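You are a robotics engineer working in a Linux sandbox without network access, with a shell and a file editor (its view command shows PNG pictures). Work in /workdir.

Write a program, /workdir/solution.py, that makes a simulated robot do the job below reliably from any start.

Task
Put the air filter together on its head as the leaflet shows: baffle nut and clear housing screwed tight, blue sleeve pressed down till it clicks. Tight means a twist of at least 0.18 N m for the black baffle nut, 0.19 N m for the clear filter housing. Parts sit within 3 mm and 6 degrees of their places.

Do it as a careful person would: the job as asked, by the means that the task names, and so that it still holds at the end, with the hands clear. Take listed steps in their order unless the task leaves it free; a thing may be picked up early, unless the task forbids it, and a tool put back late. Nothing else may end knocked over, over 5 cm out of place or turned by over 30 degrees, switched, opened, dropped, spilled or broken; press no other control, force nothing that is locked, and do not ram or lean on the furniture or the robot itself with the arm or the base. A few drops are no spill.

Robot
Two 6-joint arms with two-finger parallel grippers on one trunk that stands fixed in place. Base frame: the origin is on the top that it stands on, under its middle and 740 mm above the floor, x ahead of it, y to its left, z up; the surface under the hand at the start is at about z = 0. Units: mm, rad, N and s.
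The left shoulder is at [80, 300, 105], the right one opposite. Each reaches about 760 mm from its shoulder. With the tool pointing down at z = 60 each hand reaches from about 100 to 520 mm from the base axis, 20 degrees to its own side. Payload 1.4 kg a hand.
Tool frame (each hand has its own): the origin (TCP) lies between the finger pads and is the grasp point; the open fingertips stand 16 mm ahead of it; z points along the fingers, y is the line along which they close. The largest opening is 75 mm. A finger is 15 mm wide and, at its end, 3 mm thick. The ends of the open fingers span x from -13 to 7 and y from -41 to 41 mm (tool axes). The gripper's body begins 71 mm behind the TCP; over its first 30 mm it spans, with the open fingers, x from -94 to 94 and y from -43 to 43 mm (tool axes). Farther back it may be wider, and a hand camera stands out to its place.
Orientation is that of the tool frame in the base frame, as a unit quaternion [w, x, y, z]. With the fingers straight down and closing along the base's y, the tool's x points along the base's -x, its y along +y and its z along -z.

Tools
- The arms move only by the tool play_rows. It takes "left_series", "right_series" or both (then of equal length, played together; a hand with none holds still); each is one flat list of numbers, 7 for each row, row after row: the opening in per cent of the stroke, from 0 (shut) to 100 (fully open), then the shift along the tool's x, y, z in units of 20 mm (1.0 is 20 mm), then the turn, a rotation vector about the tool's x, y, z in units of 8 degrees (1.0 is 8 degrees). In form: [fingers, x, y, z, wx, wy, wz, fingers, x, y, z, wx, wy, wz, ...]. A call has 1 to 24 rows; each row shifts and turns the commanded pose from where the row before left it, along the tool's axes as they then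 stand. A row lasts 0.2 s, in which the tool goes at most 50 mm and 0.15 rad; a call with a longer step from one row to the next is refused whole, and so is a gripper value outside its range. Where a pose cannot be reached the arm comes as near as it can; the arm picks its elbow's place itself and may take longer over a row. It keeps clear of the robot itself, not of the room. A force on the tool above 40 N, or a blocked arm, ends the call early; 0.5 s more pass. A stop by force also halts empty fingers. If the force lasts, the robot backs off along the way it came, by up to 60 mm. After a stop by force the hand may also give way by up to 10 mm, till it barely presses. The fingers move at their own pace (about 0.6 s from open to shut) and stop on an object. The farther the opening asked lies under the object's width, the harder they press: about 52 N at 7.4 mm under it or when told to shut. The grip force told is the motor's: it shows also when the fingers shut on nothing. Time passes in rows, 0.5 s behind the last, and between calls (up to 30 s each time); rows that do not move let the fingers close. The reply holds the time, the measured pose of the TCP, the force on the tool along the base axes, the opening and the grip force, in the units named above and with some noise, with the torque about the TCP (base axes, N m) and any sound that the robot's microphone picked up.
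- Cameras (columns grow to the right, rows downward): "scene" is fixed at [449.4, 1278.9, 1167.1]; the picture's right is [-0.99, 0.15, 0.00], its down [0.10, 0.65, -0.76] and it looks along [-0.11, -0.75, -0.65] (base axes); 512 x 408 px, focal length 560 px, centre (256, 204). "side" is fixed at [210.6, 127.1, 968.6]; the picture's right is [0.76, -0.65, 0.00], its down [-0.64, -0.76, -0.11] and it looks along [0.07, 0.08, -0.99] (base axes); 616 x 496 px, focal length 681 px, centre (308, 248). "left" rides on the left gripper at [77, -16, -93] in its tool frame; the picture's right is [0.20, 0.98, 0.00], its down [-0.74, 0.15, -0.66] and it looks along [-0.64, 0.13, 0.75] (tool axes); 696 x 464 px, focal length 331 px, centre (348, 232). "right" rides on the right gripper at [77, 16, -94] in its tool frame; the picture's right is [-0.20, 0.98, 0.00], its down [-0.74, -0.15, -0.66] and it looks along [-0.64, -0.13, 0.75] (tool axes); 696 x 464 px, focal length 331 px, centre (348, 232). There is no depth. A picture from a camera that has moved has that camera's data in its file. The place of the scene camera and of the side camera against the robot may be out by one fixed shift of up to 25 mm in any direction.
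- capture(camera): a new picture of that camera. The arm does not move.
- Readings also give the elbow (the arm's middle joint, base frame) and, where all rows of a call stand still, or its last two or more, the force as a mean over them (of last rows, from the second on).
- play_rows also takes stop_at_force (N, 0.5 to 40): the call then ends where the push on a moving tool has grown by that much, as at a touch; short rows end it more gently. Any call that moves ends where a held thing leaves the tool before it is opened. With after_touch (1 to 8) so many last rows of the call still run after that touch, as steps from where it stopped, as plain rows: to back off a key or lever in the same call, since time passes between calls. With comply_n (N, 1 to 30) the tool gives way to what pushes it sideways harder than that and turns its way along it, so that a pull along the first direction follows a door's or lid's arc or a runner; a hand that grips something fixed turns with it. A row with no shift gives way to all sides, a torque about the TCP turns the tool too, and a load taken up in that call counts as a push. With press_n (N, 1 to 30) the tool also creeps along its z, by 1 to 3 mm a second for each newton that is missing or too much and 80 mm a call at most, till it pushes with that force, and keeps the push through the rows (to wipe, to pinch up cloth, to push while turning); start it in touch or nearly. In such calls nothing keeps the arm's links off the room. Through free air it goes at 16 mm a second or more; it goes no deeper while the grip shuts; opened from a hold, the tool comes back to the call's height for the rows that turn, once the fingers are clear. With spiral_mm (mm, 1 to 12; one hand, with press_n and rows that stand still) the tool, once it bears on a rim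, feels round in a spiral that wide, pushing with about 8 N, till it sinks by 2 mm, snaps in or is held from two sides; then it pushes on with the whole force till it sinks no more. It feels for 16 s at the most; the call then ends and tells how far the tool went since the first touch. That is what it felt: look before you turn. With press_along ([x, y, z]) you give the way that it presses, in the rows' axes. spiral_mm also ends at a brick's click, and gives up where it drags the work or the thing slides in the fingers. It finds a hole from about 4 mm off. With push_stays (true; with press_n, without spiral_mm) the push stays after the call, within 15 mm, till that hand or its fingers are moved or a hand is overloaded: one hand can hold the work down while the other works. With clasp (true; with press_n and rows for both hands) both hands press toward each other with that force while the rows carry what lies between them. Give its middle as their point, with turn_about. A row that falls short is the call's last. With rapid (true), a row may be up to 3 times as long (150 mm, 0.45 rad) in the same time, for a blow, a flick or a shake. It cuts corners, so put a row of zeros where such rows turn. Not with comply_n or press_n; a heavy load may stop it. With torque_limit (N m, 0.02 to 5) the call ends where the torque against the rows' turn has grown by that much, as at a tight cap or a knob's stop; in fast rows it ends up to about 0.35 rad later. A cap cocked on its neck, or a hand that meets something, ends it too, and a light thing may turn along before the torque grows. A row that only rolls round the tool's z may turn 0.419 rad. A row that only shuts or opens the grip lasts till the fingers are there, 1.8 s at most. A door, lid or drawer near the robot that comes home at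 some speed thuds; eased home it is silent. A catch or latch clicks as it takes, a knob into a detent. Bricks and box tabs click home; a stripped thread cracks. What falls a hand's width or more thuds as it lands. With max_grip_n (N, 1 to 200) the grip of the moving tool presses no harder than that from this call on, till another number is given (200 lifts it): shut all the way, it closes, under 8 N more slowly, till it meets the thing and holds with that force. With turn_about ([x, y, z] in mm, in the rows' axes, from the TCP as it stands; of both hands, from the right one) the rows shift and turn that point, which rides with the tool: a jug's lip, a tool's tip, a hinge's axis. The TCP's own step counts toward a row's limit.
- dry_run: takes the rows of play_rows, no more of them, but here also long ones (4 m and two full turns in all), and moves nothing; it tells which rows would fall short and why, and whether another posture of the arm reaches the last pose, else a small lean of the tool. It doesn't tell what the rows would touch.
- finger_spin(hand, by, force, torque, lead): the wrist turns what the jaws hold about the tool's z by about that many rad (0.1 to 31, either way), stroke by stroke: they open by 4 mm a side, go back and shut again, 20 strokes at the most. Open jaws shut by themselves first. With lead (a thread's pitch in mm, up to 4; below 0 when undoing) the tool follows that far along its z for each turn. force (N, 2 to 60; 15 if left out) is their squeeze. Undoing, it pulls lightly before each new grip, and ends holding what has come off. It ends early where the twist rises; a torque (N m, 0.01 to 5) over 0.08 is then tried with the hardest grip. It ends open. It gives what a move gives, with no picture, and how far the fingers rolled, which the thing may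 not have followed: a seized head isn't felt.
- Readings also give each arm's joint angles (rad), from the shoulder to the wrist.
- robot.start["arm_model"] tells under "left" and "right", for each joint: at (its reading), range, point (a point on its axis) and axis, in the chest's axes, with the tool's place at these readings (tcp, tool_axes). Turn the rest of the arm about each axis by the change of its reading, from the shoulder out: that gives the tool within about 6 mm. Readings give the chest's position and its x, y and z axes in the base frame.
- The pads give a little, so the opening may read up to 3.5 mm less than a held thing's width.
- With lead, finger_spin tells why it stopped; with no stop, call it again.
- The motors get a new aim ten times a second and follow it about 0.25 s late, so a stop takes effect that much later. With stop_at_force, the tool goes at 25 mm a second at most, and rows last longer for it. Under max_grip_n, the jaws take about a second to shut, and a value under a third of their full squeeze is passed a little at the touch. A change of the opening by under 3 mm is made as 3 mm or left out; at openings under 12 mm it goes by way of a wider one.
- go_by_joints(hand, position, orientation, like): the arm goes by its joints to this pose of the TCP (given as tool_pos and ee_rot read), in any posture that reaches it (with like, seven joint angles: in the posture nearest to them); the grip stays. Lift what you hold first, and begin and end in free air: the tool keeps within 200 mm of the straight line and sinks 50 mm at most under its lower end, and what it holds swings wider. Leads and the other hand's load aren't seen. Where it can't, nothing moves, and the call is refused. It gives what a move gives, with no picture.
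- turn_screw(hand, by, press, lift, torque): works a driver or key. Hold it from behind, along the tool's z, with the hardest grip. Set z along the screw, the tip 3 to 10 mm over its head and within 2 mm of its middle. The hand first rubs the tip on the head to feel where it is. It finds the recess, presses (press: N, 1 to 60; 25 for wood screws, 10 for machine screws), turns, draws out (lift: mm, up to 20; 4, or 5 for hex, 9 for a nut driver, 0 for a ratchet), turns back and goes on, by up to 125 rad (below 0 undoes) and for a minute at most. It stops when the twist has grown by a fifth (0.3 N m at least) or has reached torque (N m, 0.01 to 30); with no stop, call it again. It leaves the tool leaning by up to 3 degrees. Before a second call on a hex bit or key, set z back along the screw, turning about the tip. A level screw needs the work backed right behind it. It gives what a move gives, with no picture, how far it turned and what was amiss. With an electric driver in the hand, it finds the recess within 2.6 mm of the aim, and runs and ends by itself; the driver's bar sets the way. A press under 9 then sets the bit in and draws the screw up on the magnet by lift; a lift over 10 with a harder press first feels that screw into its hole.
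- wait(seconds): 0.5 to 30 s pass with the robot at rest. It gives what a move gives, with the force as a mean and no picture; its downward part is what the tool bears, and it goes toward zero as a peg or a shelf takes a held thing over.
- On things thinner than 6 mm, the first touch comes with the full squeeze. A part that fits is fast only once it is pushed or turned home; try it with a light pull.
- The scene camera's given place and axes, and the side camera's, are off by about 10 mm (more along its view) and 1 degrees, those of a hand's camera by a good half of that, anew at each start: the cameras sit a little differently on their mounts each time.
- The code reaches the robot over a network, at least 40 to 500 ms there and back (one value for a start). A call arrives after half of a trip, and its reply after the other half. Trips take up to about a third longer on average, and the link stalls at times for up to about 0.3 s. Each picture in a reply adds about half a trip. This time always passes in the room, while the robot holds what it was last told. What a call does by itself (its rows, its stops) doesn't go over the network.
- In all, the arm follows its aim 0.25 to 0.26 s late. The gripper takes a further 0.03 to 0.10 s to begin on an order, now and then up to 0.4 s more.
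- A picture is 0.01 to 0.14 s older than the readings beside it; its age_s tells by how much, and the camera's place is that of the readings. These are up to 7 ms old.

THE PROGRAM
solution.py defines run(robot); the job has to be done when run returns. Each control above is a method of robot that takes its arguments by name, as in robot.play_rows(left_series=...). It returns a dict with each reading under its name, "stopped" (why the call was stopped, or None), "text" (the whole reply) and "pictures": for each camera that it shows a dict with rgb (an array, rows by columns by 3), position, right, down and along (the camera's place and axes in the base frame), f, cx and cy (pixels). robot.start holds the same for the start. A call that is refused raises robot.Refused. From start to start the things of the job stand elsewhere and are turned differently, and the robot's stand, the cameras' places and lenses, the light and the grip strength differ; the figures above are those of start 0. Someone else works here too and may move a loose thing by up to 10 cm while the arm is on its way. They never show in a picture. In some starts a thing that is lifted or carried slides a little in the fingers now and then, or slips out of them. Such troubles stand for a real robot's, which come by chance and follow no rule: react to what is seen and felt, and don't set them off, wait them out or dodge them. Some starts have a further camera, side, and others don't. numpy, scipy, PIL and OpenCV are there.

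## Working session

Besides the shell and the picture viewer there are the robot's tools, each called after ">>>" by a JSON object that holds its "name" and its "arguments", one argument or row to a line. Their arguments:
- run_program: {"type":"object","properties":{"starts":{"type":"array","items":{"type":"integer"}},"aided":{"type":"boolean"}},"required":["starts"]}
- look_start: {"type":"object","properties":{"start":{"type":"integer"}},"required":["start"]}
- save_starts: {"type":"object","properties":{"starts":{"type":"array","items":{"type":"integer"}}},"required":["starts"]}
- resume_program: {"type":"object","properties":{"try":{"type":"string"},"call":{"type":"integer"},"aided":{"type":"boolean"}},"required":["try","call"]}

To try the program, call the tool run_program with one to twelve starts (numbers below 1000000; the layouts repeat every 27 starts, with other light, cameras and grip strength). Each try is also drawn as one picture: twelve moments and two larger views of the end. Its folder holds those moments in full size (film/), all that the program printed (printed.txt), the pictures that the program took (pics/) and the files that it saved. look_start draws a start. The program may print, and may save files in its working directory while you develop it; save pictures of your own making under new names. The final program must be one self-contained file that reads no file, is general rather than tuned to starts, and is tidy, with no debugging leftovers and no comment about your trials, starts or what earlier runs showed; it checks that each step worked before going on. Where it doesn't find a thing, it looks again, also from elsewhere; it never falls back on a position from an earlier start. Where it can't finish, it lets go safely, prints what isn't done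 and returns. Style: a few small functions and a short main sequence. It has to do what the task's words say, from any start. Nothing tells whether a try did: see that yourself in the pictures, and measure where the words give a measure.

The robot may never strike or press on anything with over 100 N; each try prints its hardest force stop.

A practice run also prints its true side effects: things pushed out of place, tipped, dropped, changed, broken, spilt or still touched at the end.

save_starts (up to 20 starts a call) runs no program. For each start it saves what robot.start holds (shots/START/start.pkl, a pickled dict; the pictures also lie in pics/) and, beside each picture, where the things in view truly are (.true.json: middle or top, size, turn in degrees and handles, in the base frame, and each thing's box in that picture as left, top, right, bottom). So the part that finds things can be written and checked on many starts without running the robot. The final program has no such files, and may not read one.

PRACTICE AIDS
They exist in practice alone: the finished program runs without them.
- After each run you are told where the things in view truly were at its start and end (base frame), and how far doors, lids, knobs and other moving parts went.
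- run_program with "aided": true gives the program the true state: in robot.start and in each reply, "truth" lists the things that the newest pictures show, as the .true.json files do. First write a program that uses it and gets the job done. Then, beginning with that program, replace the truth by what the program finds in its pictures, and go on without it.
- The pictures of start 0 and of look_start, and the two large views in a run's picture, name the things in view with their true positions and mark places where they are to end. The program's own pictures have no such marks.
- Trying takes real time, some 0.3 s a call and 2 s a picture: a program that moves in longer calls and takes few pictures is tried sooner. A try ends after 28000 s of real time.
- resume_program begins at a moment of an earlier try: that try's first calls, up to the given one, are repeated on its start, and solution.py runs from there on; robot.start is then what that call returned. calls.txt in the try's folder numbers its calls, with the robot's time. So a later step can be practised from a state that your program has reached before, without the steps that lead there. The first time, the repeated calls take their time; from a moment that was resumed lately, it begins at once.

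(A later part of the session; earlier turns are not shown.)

```bash
cd /workdir; mkdir -p tools view; cat > tools/sheet.py <<'E'
import sys, numpy as np
from PIL import Image, ImageDraw
def sheet(files, out, cols=3, scale=1.0, labels=None):
    ims=[Image.open(f).convert('RGB') if isinstance(f,str) else Image.fromarray(f) for f in files]
    ims=[i.resize((int(i.width*scale),int(i.height*scale)),Image.LANCZOS) for i in ims]
    w=max(i.width for i in ims); h=max(i.height for i in ims)
    rows=(len(ims)+cols-1)//cols
    S=Image.new('RGB',(w*cols,h*rows))
    for k,i in enumerate(ims):
        S.paste(i,((k%cols)*w,(k//cols)*h))
        l=labels[k] if labels else (files[k] if isinstance(files[k],str) else str(k))
        ImageDraw.Draw(S).text(((k%cols)*w+3,(k//cols)*h+3),l[-40:],fill=(255,255,0))
    S.save(out)
if __name__=='__main__':
    sheet(sys.argv[4:],sys.argv[1],int(sys.argv[2]),float(sys.argv[3]))
E
python3 tools/sheet.py view/a.png 3 1 shots/{1,2,3,4,5,6,7,8,9}/pics/000_side.png; python3 tools/sheet.py view/b.png 3 1.2 shots/{1,3,4,5,7,9,10,11,27}/pics/000_scene.png; for i in $(seq 0 39); do ls shots/$i/pics | grep -c side.png; done | tr '\n' ' '
```

```text
1 1 1 1 1 1 1 1 1 1 1 1 1 1 1 1 1 1 1 1 1 1 1 1 1 1 1 1 1 1 1 1 1 1 1 1 1 1 1 1 
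```

View /workdir/view/a.png

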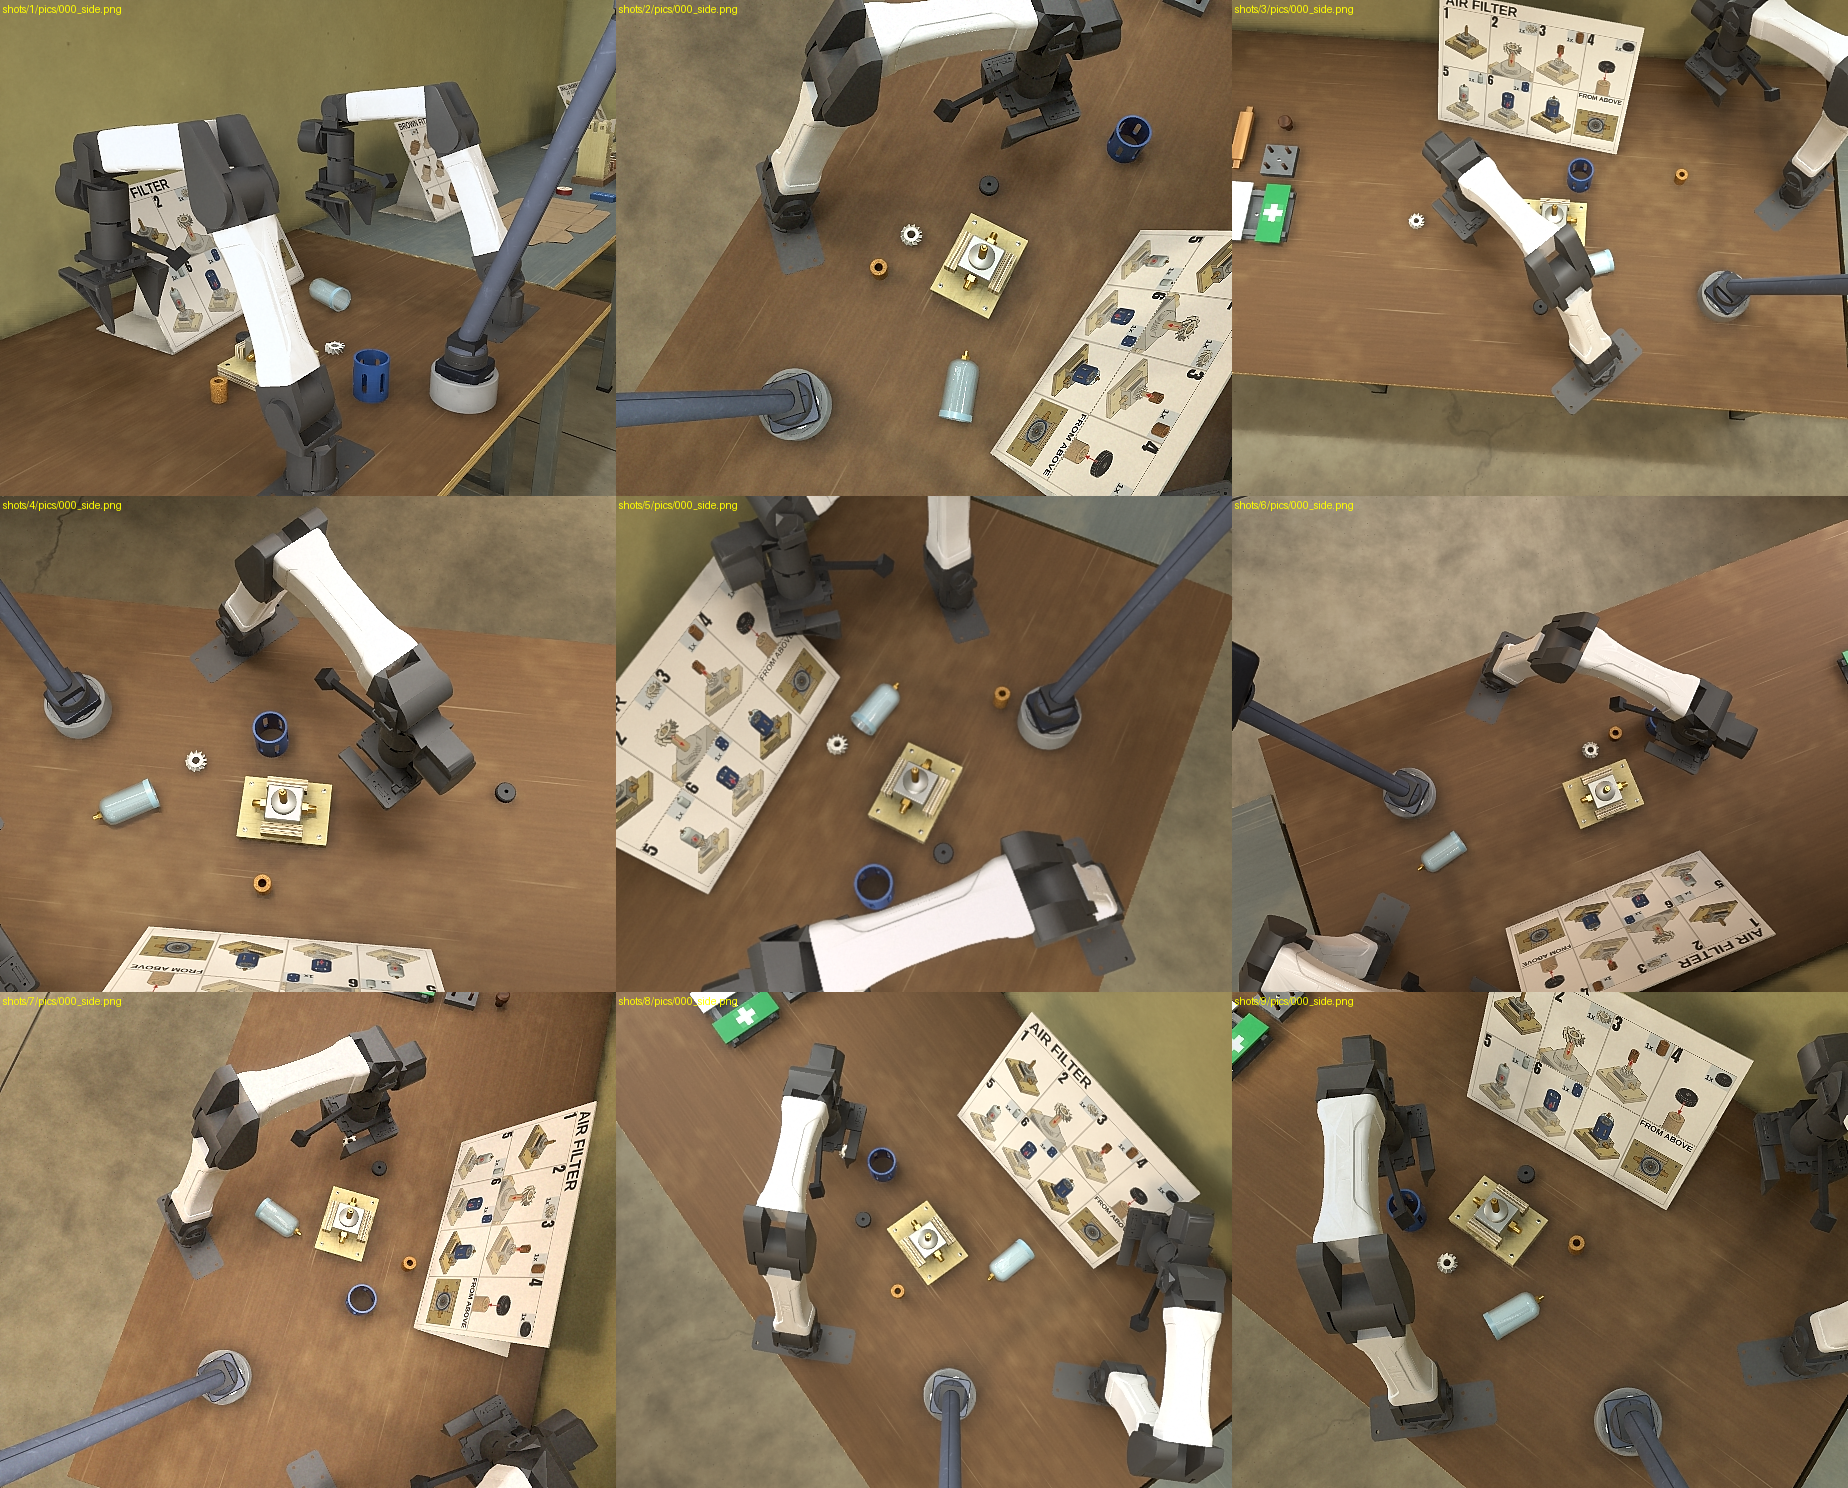

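View /workdir/view/b.png

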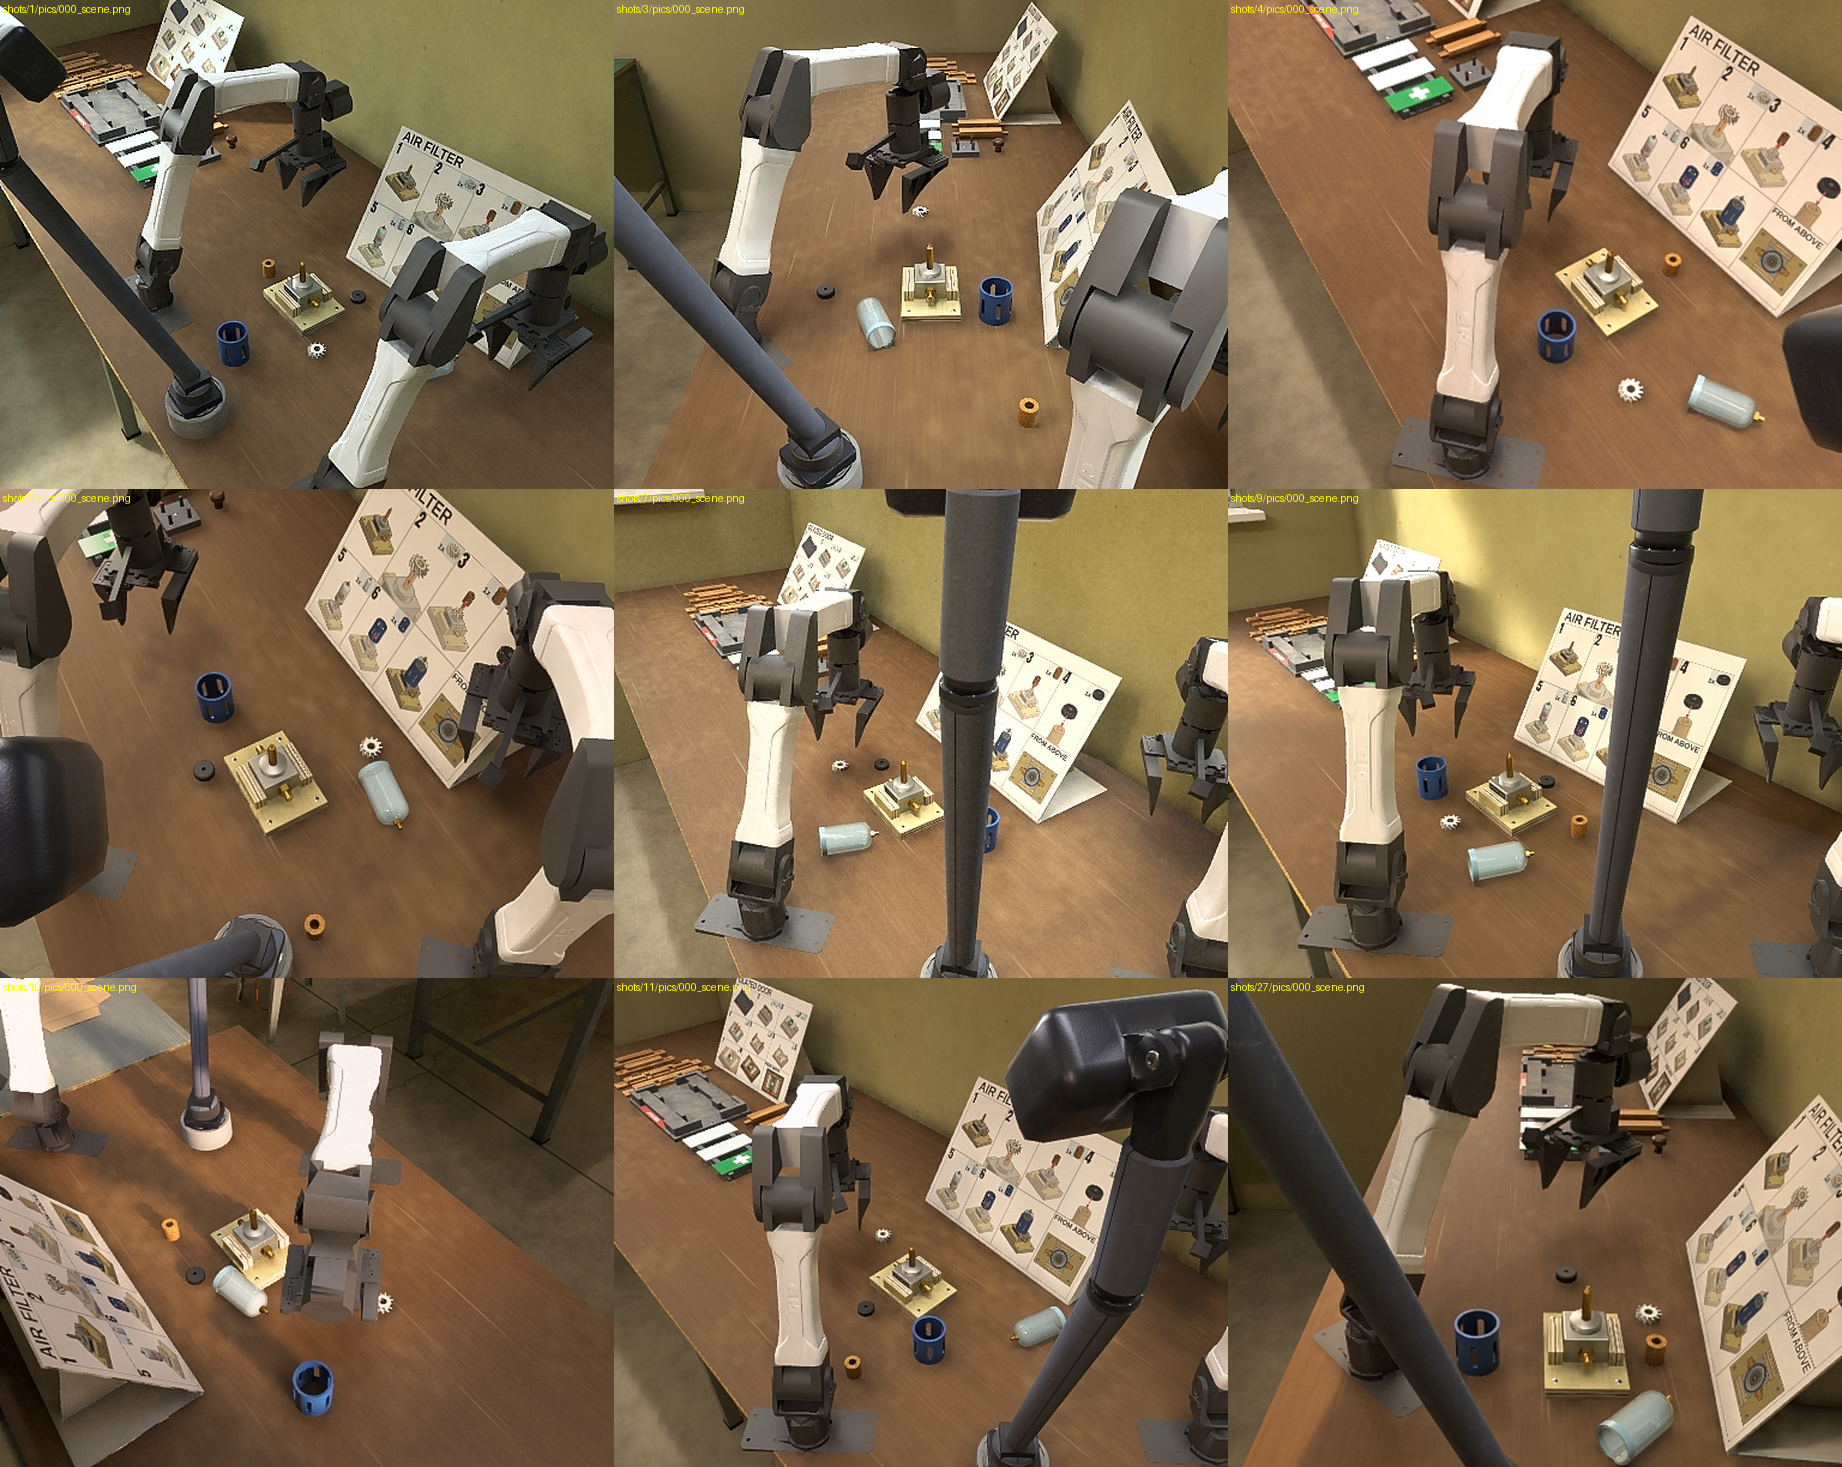

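```bash
cd /workdir; cat > /tmp/a.py <<'E'
import pickle, json, numpy as np, glob
from PIL import Image
import sys; sys.path.insert(0,'tools')
from sheet import sheet
ims=[]
for i,c,box in [(3,'side',(190,0,430,170)),(9,'side',(220,0,540,230)),(4,'scene',(310,0,512,270)),(5,'scene',(240,0,512,260))]:
    im=Image.open(f'shots/{i}/pics/000_{c}.png').crop(box); im=im.resize((im.width*3,im.height*3),Image.LANCZOS); ims.append(np.array(im))
sheet(ims,'view/a.png',2,1)
E
python3 /tmp/a.py; python3 tools/sheet.py view/b.png 3 0.9 shots/{2,6,7,8,10,15,20,21,24}/pics/000_left.png
```

```text
(no output)
```

View /workdir/view/a.png

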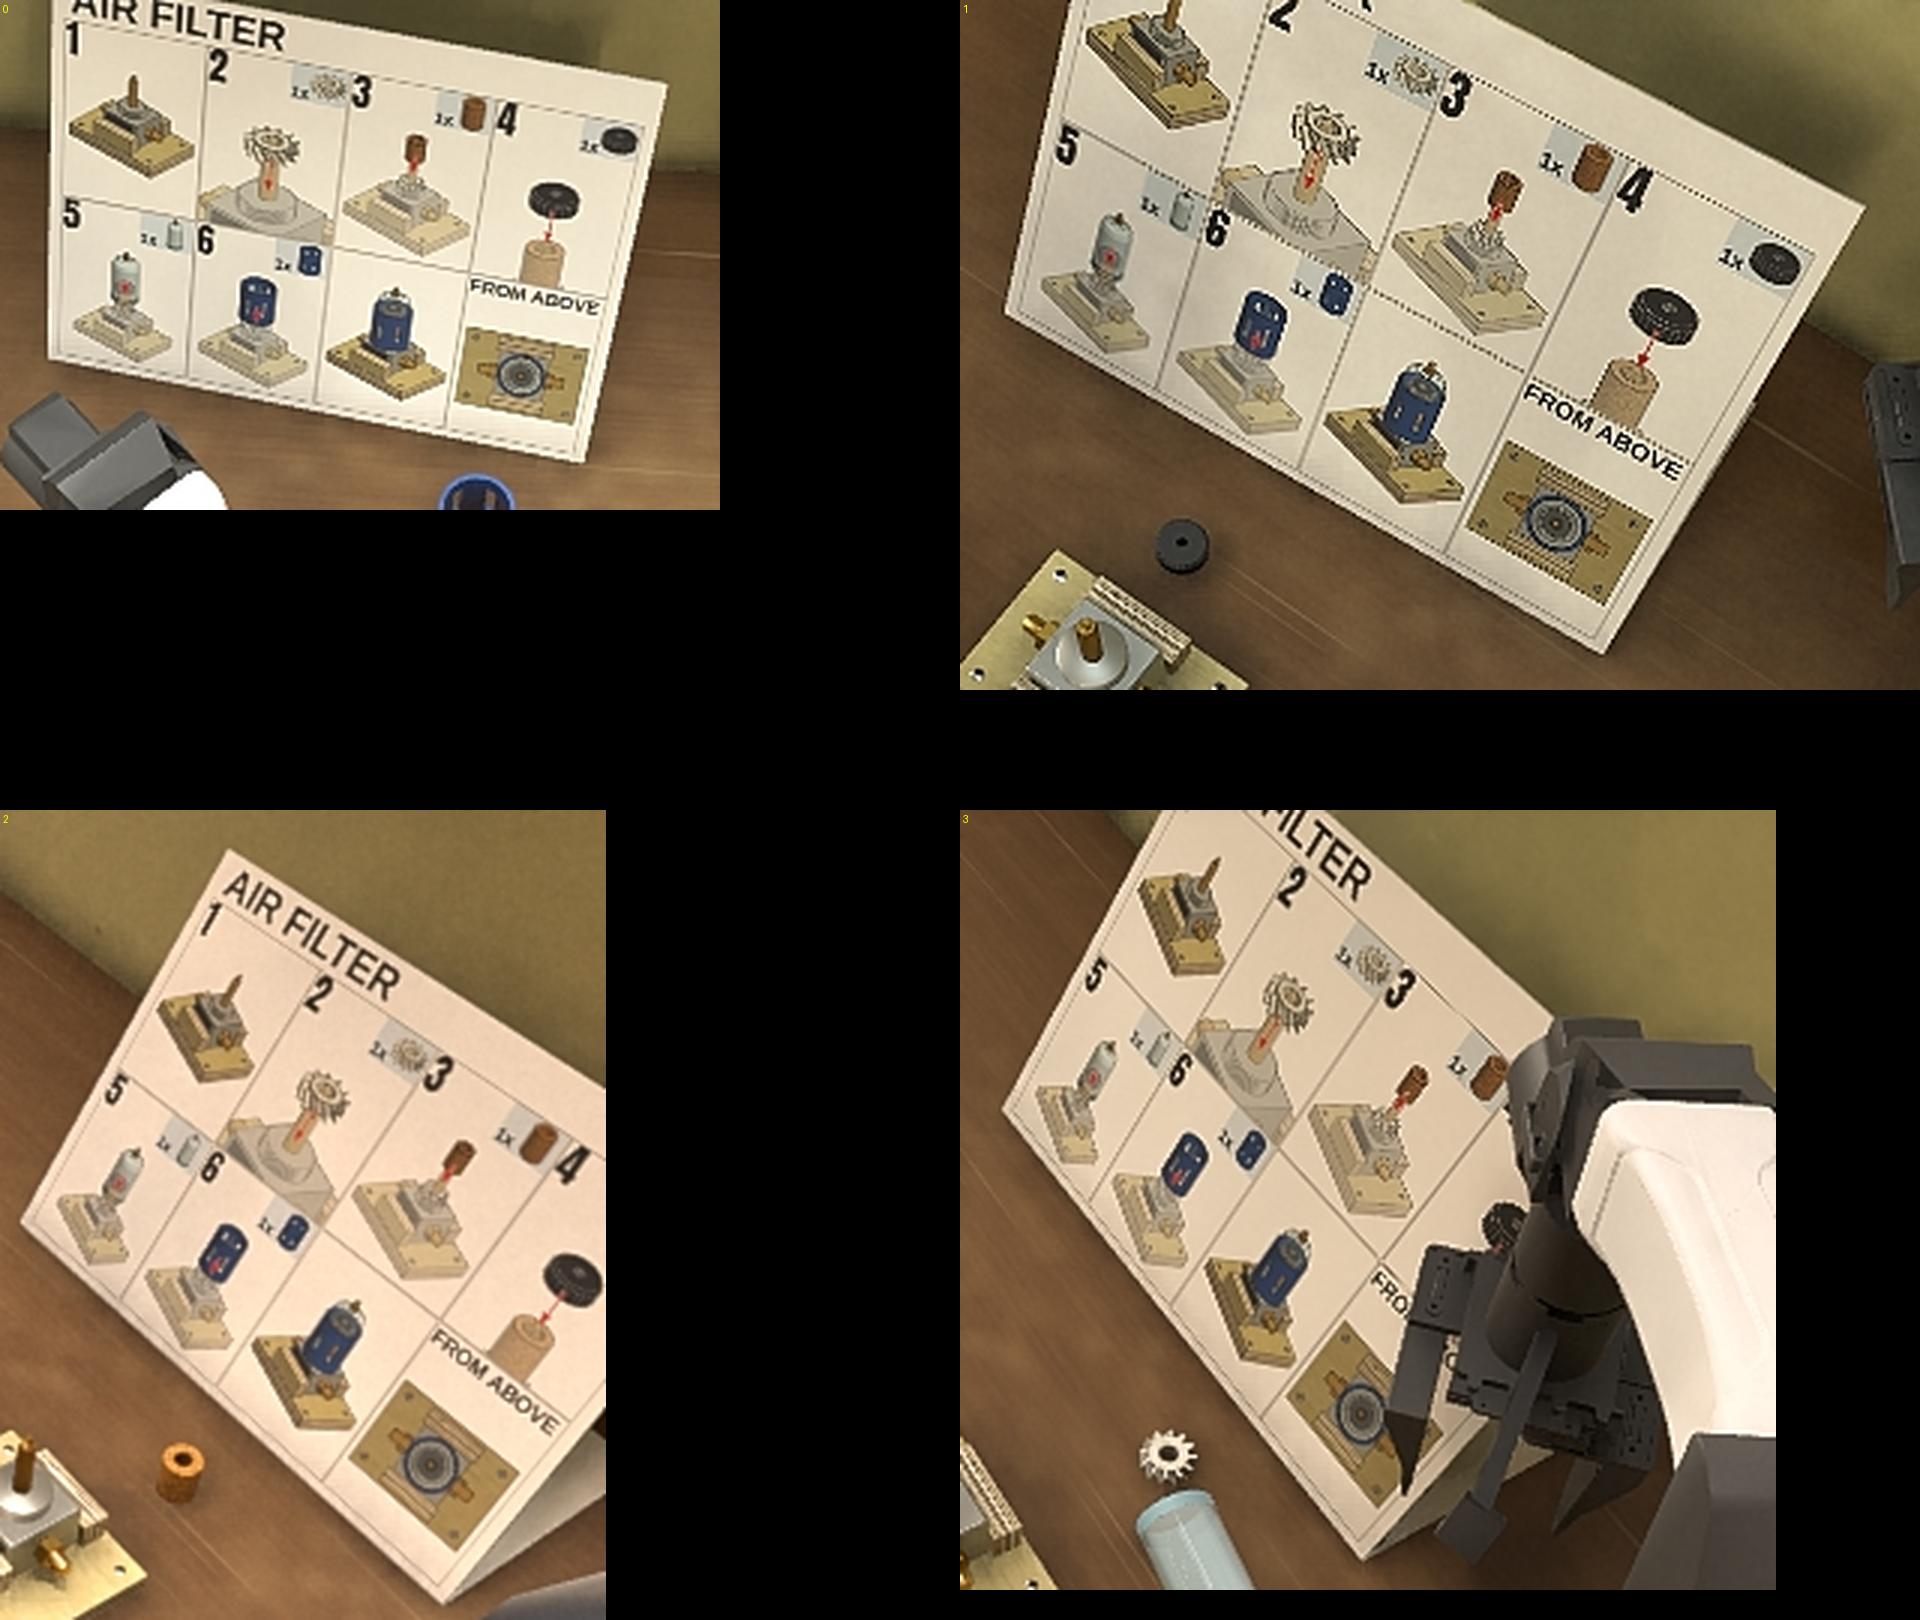

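View /workdir/view/b.png

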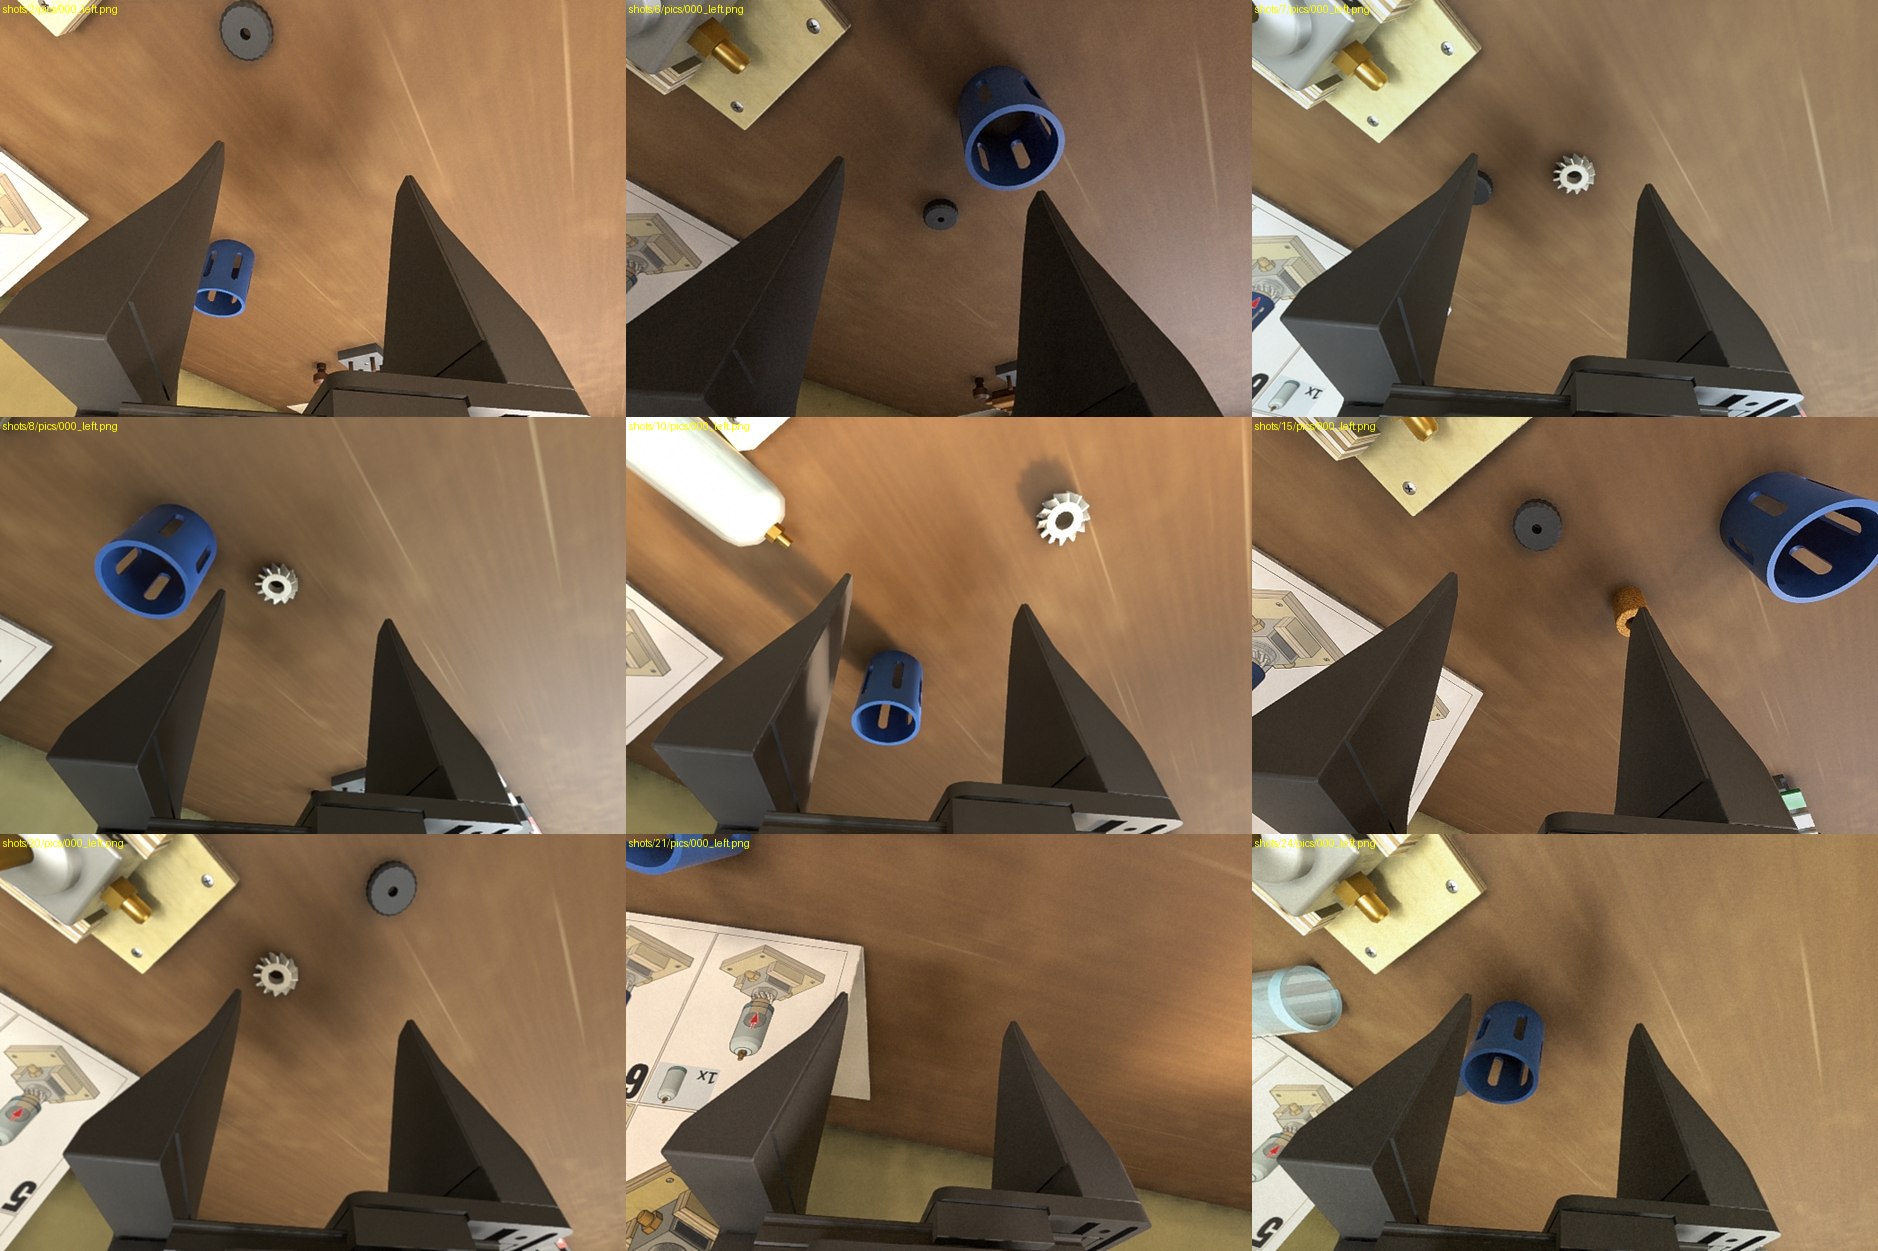

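>>> {"name": "look_start", "arguments": {
  "start": 4
}}

```text
t: 0.0
left_tool_pos: [398.3, 297.5, 133.2]
left_ee_rot: [0.001, -0.003, 1.0, -0.003]
left_force: [-0.7, -0.7, -0.1]
left_moment: [0.02, 0.0, 0.01]
left_opening: 75.1
left_finger_force: 0.0
left_joint angles: [0.003, 0.436, 0.0, 1.26, 1.445, 1.566, 0.009]
left_elbow: [191.0, 298.9, 344.0]
right_tool_pos: [305.9, -297.9, 131.1]
right_ee_rot: [-0.003, 0.002, 1.0, 0.002]
right_force: [-0.9, 0.8, 0.3]
right_moment: [-0.03, 0.0, 0.0]
right_opening: 75.1
right_finger_force: 0.1
right_joint angles: [0.005, 0.072, 0.0, 1.728, 1.347, 1.567, 0.01]
right_elbow: [98.8, -300.0, 368.0]
chest position: [-0.0, 0.0, 104.9]
chest axes: [[1.0, 0.0, 0.0], [0.0, 1.0, 0.0], [0.0, 0.0, 1.0]]
pictures: runs/003_start4/pics/000_scene.png, runs/003_start4/pics/000_right.png, runs/003_start4/pics/000_left.png, runs/003_start4/pics/000_side.png
```

```bash
cd /workdir; cat > tools/common.py <<'E'
import pickle, json, glob, numpy as np
from scipy.spatial.transform import Rotation as Rot
def start(i): return pickle.load(open(f'/workdir/shots/{i}/start.pkl','rb'))
def truth(i):
    th={}
    for f in glob.glob(f'/workdir/shots/{i}/pics/*.true.json'):
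        for t in json.load(open(f))['things']: th[t['name']]=t
    return th
def back(p,u,v,z):
    d=np.array(p['along'])+np.array(p['right'])*(u-p['cx'])/p['f']+np.array(p['down'])*(v-p['cy'])/p['f']
    o=np.array(p['position']); return o+d*(z-o[2])/d[2]
def proj(p,X):
    d=np.array(X,float)-np.array(p['position'])
    return np.stack([p['cx']+p['f']*(d@np.array(p['right']))/(d@np.array(p['along'])),p['cy']+p['f']*(d@np.array(p['down']))/(d@np.array(p['along']))],-1)
def qmat(q): return Rot.from_quat([q[1],q[2],q[3],q[0]]).as_matrix()
E
cat > /tmp/a.py <<'E'
import sys; sys.path.insert(0,'tools')
from common import *
np.set_printoptions(precision=3,suppress=True,linewidth=160)
s=start(4); print(back(s['pictures']['side'],286,313,12))
for i in range(12):
    s=start(i)
    for h in ('left','right'):
        p=s['pictures'][h]; R=qmat(s[h+'_ee_rot']); t=np.array(s[h+'_tool_pos'])
        print(i,h,R.T@(p['position']-t),R.T@p['along'],R.T@p['right'],p['f'],p['rgb'].shape)
E
python3 /tmp/a.py
cat > solution.py <<'E'
import numpy as np, os, pickle
from scipy.spatial.transform import Rotation as Rot
np.set_printoptions(precision=3,suppress=True,linewidth=160)
def qmat(q): return Rot.from_quat([q[1],q[2],q[3],q[0]]).as_matrix()
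def mq(R):
    q=Rot.from_matrix(R).as_quat(); return [float(q[3]),float(q[0]),float(q[1]),float(q[2])]
DOWN=np.diag([-1.,1,-1])
def show(r,l=''):
    print(l,r['t'],r['left_tool_pos'],r['left_ee_rot'],r['left_force'],r['left_opening'],r['left_joint angles'],r['stopped'],list(r.get('pictures',{})))
def run(robot):
    print(os.getcwd(), os.listdir('.'), [a for a in dir(robot) if not a.startswith('_')])
    print(robot.start.get('truth'))
    show(robot.start)
    for k in range(3):
        r=robot.play_rows(left_series=[100,0,0,0,0,0,0]); show(r,'zero')
    print(r['text'])
    r=robot.play_rows(left_series=[100,0,0,-1,0,0,0]*5); show(r,'up100')
    for k in range(2):
        r=robot.play_rows(left_series=[100,0,0,0,0,0,0]); show(r,'zero')
    for k in range(8):
        r=robot.play_rows(left_series=[100,0.05,0,0,0,0,0]); show(r,'x+1')
    for k in range(8):
        r=robot.play_rows(left_series=[100,-0.05,0,0,0,0,0]); show(r,'x-1')
    for k in range(6):
        r=robot.play_rows(left_series=[100,0,0.05,0,0,0,0]); show(r,'y+1')
    for k in range(6):
        r=robot.play_rows(left_series=[100,0,0,0.05,0,0,0]); show(r,'z+1')
    r=robot.dry_run(left_series=[100,-20,0,0,0,0,0]); print(r)
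    H=np.array([345,160,0.])
    def go(p,yaw,tilt):
        R=Rot.from_euler('z',yaw,degrees=True).as_matrix()@Rot.from_euler('y',-tilt,degrees=True).as_matrix()@DOWN
        try:
            r=robot.go_by_joints(hand='left',position=[float(x) for x in p],orientation=mq(R)); print(p,mq(R)); show(r,'go')
        except robot.Refused as e: print('refused',e); return
        r=robot.capture(camera='left'); show(r,'cap')
        return r
    r=go(H+[0,0,220],-30,0); print(r['text'])
    go(H+[0,0,150],-30,0)
    go(H+[0,0,130],-30,20)
    go(H+[0,0,130],30,0)
    go(H+[0,0,130],-90,0)
    go(H+[40,-40,230],-40,30)
    go(H+[120,-60,230],-40,30)
    go(H+[60,-130,230],-40,30)
E
```

```text
[356.651 176.067  12.   ]
0 left [ 77.354 -16.206 -93.256] [-0.643  0.133  0.754] [ 0.202  0.979 -0.   ] 331.3 (464, 696, 3)
0 right [ 77.214  15.444 -93.985] [-0.645 -0.132  0.753] [-0.203  0.979 -0.002] 331.3 (464, 696, 3)
1 left [ 77.458 -16.111 -93.173] [-0.645  0.133  0.753] [ 0.201  0.98  -0.001] 331.3 (464, 696, 3)
1 right [ 77.12   15.711 -93.846] [-0.643 -0.133  0.754] [-0.204  0.979 -0.001] 331.3 (464, 696, 3)
2 left [ 77.677 -16.15  -93.459] [-0.644  0.133  0.754] [0.203 0.979 0.001] 331.3 (464, 696, 3)
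2 right [ 77.466  16.509 -93.733] [-0.643 -0.133  0.754] [-0.203  0.979 -0.   ] 331.3 (464, 696, 3)
3 left [ 77.292 -16.263 -93.245] [-0.642  0.133  0.755] [ 0.203  0.979 -0.   ] 331.3 (464, 696, 3)
3 right [ 77.612  15.543 -93.652] [-0.643 -0.133  0.754] [-0.202  0.979  0.001] 331.3 (464, 696, 3)
4 left [ 77.61  -16.092 -93.059] [-0.643  0.133  0.754] [ 0.203  0.979 -0.   ] 331.3 (464, 696, 3)
4 right [ 78.03   16.365 -93.768] [-0.643 -0.136  0.754] [-0.204  0.979  0.002] 331.3 (464, 696, 3)
5 left [ 77.892 -16.348 -93.415] [-0.643  0.134  0.754] [ 0.203  0.979 -0.001] 331.3 (464, 696, 3)
5 right [ 77.855  15.699 -94.028] [-0.644 -0.133  0.754] [-0.202  0.979  0.   ] 331.3 (464, 696, 3)
6 left [ 77.237 -16.094 -93.369] [-0.641  0.133  0.756] [ 0.203  0.979 -0.001] 331.3 (464, 696, 3)
6 right [ 77.101  15.747 -93.627] [-0.642 -0.133  0.755] [-0.203  0.979  0.001] 331.3 (464, 696, 3)
7 left [ 77.252 -16.207 -93.456] [-0.642  0.131  0.755] [0.202 0.979 0.001] 331.3 (464, 696, 3)
7 right [ 77.952  16.053 -93.949] [-0.642 -0.135  0.754] [-0.203  0.979  0.003] 331.3 (464, 696, 3)
8 left [ 77.806 -16.06  -93.204] [-0.643  0.135  0.754] [ 0.204  0.979 -0.   ] 331.3 (464, 696, 3)
8 right [ 77.702  16.581 -94.377] [-0.643 -0.133  0.754] [-0.202  0.979  0.001] 331.3 (464, 696, 3)
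9 left [ 77.352 -16.351 -93.248] [-0.642  0.133  0.755] [ 0.202  0.979 -0.001] 331.3 (464, 696, 3)
9 right [ 77.938  15.565 -93.827] [-0.641 -0.131  0.756] [-0.202  0.979 -0.001] 331.3 (464, 696, 3)
10 left [ 77.441 -16.391 -92.968] [-0.645  0.134  0.753] [ 0.203  0.979 -0.001] 331.3 (464, 696, 3)
10 right [ 76.999  15.488 -93.966] [-0.644 -0.132  0.753] [-0.202  0.979 -0.002] 331.3 (464, 696, 3)
11 left [ 77.69  -15.848 -93.317] [-0.642  0.132  0.755] [0.203 0.979 0.001] 331.3 (464, 696, 3)
11 right [ 77.163  16.182 -93.952] [-0.643 -0.132  0.754] [-0.201  0.98   0.   ] 331.3 (464, 696, 3)
```

>>> {"name": "run_program", "arguments": {
  "starts": [4],
  "aided": true
}}

```text
start 4: the program crashed; ended at 34 s after 36 calls; force stops 0; side effects: none; picture: runs/004_start4/film.png
truly, at the start (base frame, mm): white swirl ring middle [198.0, 98.0, 5.0], turned 122.0 degrees; bronze filter element middle [430.0, 59.0, 16.0], turned -104.0 degrees; black baffle nut middle [555.0, 453.0, 6.0], turned -112.0 degrees; clear filter housing middle [194.0, -35.0, 23.0], turned -14.0 degrees; blue guard sleeve middle [247.0, 217.0, 31.0], turned 134.0 degrees; filter leaflet middle [584.0, -23.0, 133.0], turned -133.0 degrees
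truly, at the end (base frame, mm): white swirl ring middle [198.0, 98.0, 5.0], turned 122.0 degrees; bronze filter element middle [430.0, 59.0, 16.0], turned -104.0 degrees; black baffle nut middle [555.0, 453.0, 6.0], turned -112.0 degrees; clear filter housing middle [194.0, -35.0, 23.0], turned -14.0 degrees; blue guard sleeve middle [247.0, 217.0, 31.0], turned 134.0 degrees; filter leaflet middle [584.0, -23.0, 133.0], turned -133.0 degrees
1, -0.9, 0.6] 75.1 [-0.01, 0.449, 0.0, 1.154, 1.534, 1.566, 0.0] None []
z+1 29.7 [397.3, 302.0, 152.3] [-0.001, -0.004, 1.0, -0.002] [3.4, 0.3, 2.6] 75.1 [-0.009, 0.449, 0.0, 1.164, 1.531, 1.566, 0.0] None []
z+1 30.7 [397.5, 302.6, 151.6] [-0.001, -0.004, 1.0, -0.002] [2.8, -0.8, 2.0] 75.1 [-0.01, 0.449, 0.0, 1.168, 1.527, 1.566, -0.002] None []
z+1 31.7 [397.3, 302.5, 150.3] [-0.002, -0.004, 1.0, -0.002] [4.1, -0.1, 1.1] 75.1 [-0.009, 0.447, 0.0, 1.176, 1.522, 1.566, 0.0] None []
z+1 32.7 [397.5, 302.1, 148.9] [-0.001, -0.004, 1.0, -0.002] [3.6, -0.3, 2.4] 75.1 [-0.009, 0.447, 0.0, 1.18, 1.517, 1.566, 0.0] None []
z+1 33.7 [397.8, 302.8, 147.8] [-0.001, -0.004, 1.0, -0.002] [4.7, -0.1, 2.1] 75.1 [-0.01, 0.447, 0.0, 1.185, 1.511, 1.566, -0.002] None []
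{'stopped': None, 'text': 'left hand would fall short: row 1 (row 1: joint 4 at its end (1 is at the shoulder); short by 381.0 mm and 0.0 rad; no clear posture reaches the last pose from here)', 'left hand would fall short': 'row 1 (row 1: joint 4 at its end (1 is at the shoulder); short by 381.0 mm and 0.0 rad; no clear posture reaches the last pose from here)', 'truth': [{'name': 'white swirl ring', 'centre': [198.0, 98.0, 5.0], 'size': [34.0, 32.0, 10.0], 'yaw': 122.0, 'tilt': 0, 'foot_top_z': [0.0, 10.0]}, {'name': 'bronze filter element', 'centre': [430.0, 59.0, 16.0], 'size': [26.0, 25.0, 32.0], 'yaw': -104.0, 'tilt': 0, 'foot_top_z': [0.0, 32.0]}, {'name': 'black baffle nut', 'centre': [555.0, 453.0, 6.0], 'size': [32.0, 30.0, 12.0], 'yaw': -112.0, 'tilt': 0, 'foot_top_z': [0.0, 12.0]}, {'name': 'clear filter housing', 'centre': [194.0, -35.0, 23.0], 'size': [47.0, 46.0, 100.0], 'yaw': -14.0, 'tilt': 90, 'foot_top_z': [0.0, 46.0]}, {'name': 'blue guard sleeve', 'centre': [247.0, 217.0, 31.0], 'size': [55.0, 54.0, 62.0], 'yaw': 134.0, 'tilt': 0, 'foot_top_z': [0.0, 62.0]}, {'name': 'filter leaflet', 'centre': [584.0, -23.0, 133.0], 'size': [420.0, 193.0, 265.0], 'yaw': -133.0, 'tilt': 0, 'foot_top_z': [0.0, 265.0]}], 'pictures': {}}
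refused it found no way there; nothing moved
Traceback (most recent call last):
  File "solution.py", line 37, in run
    r=go(H+[0,0,220],-30,0); print(r['text'])
                                   ~^^^^^^^^
TypeError: 'NoneType' object is not subscriptable
```

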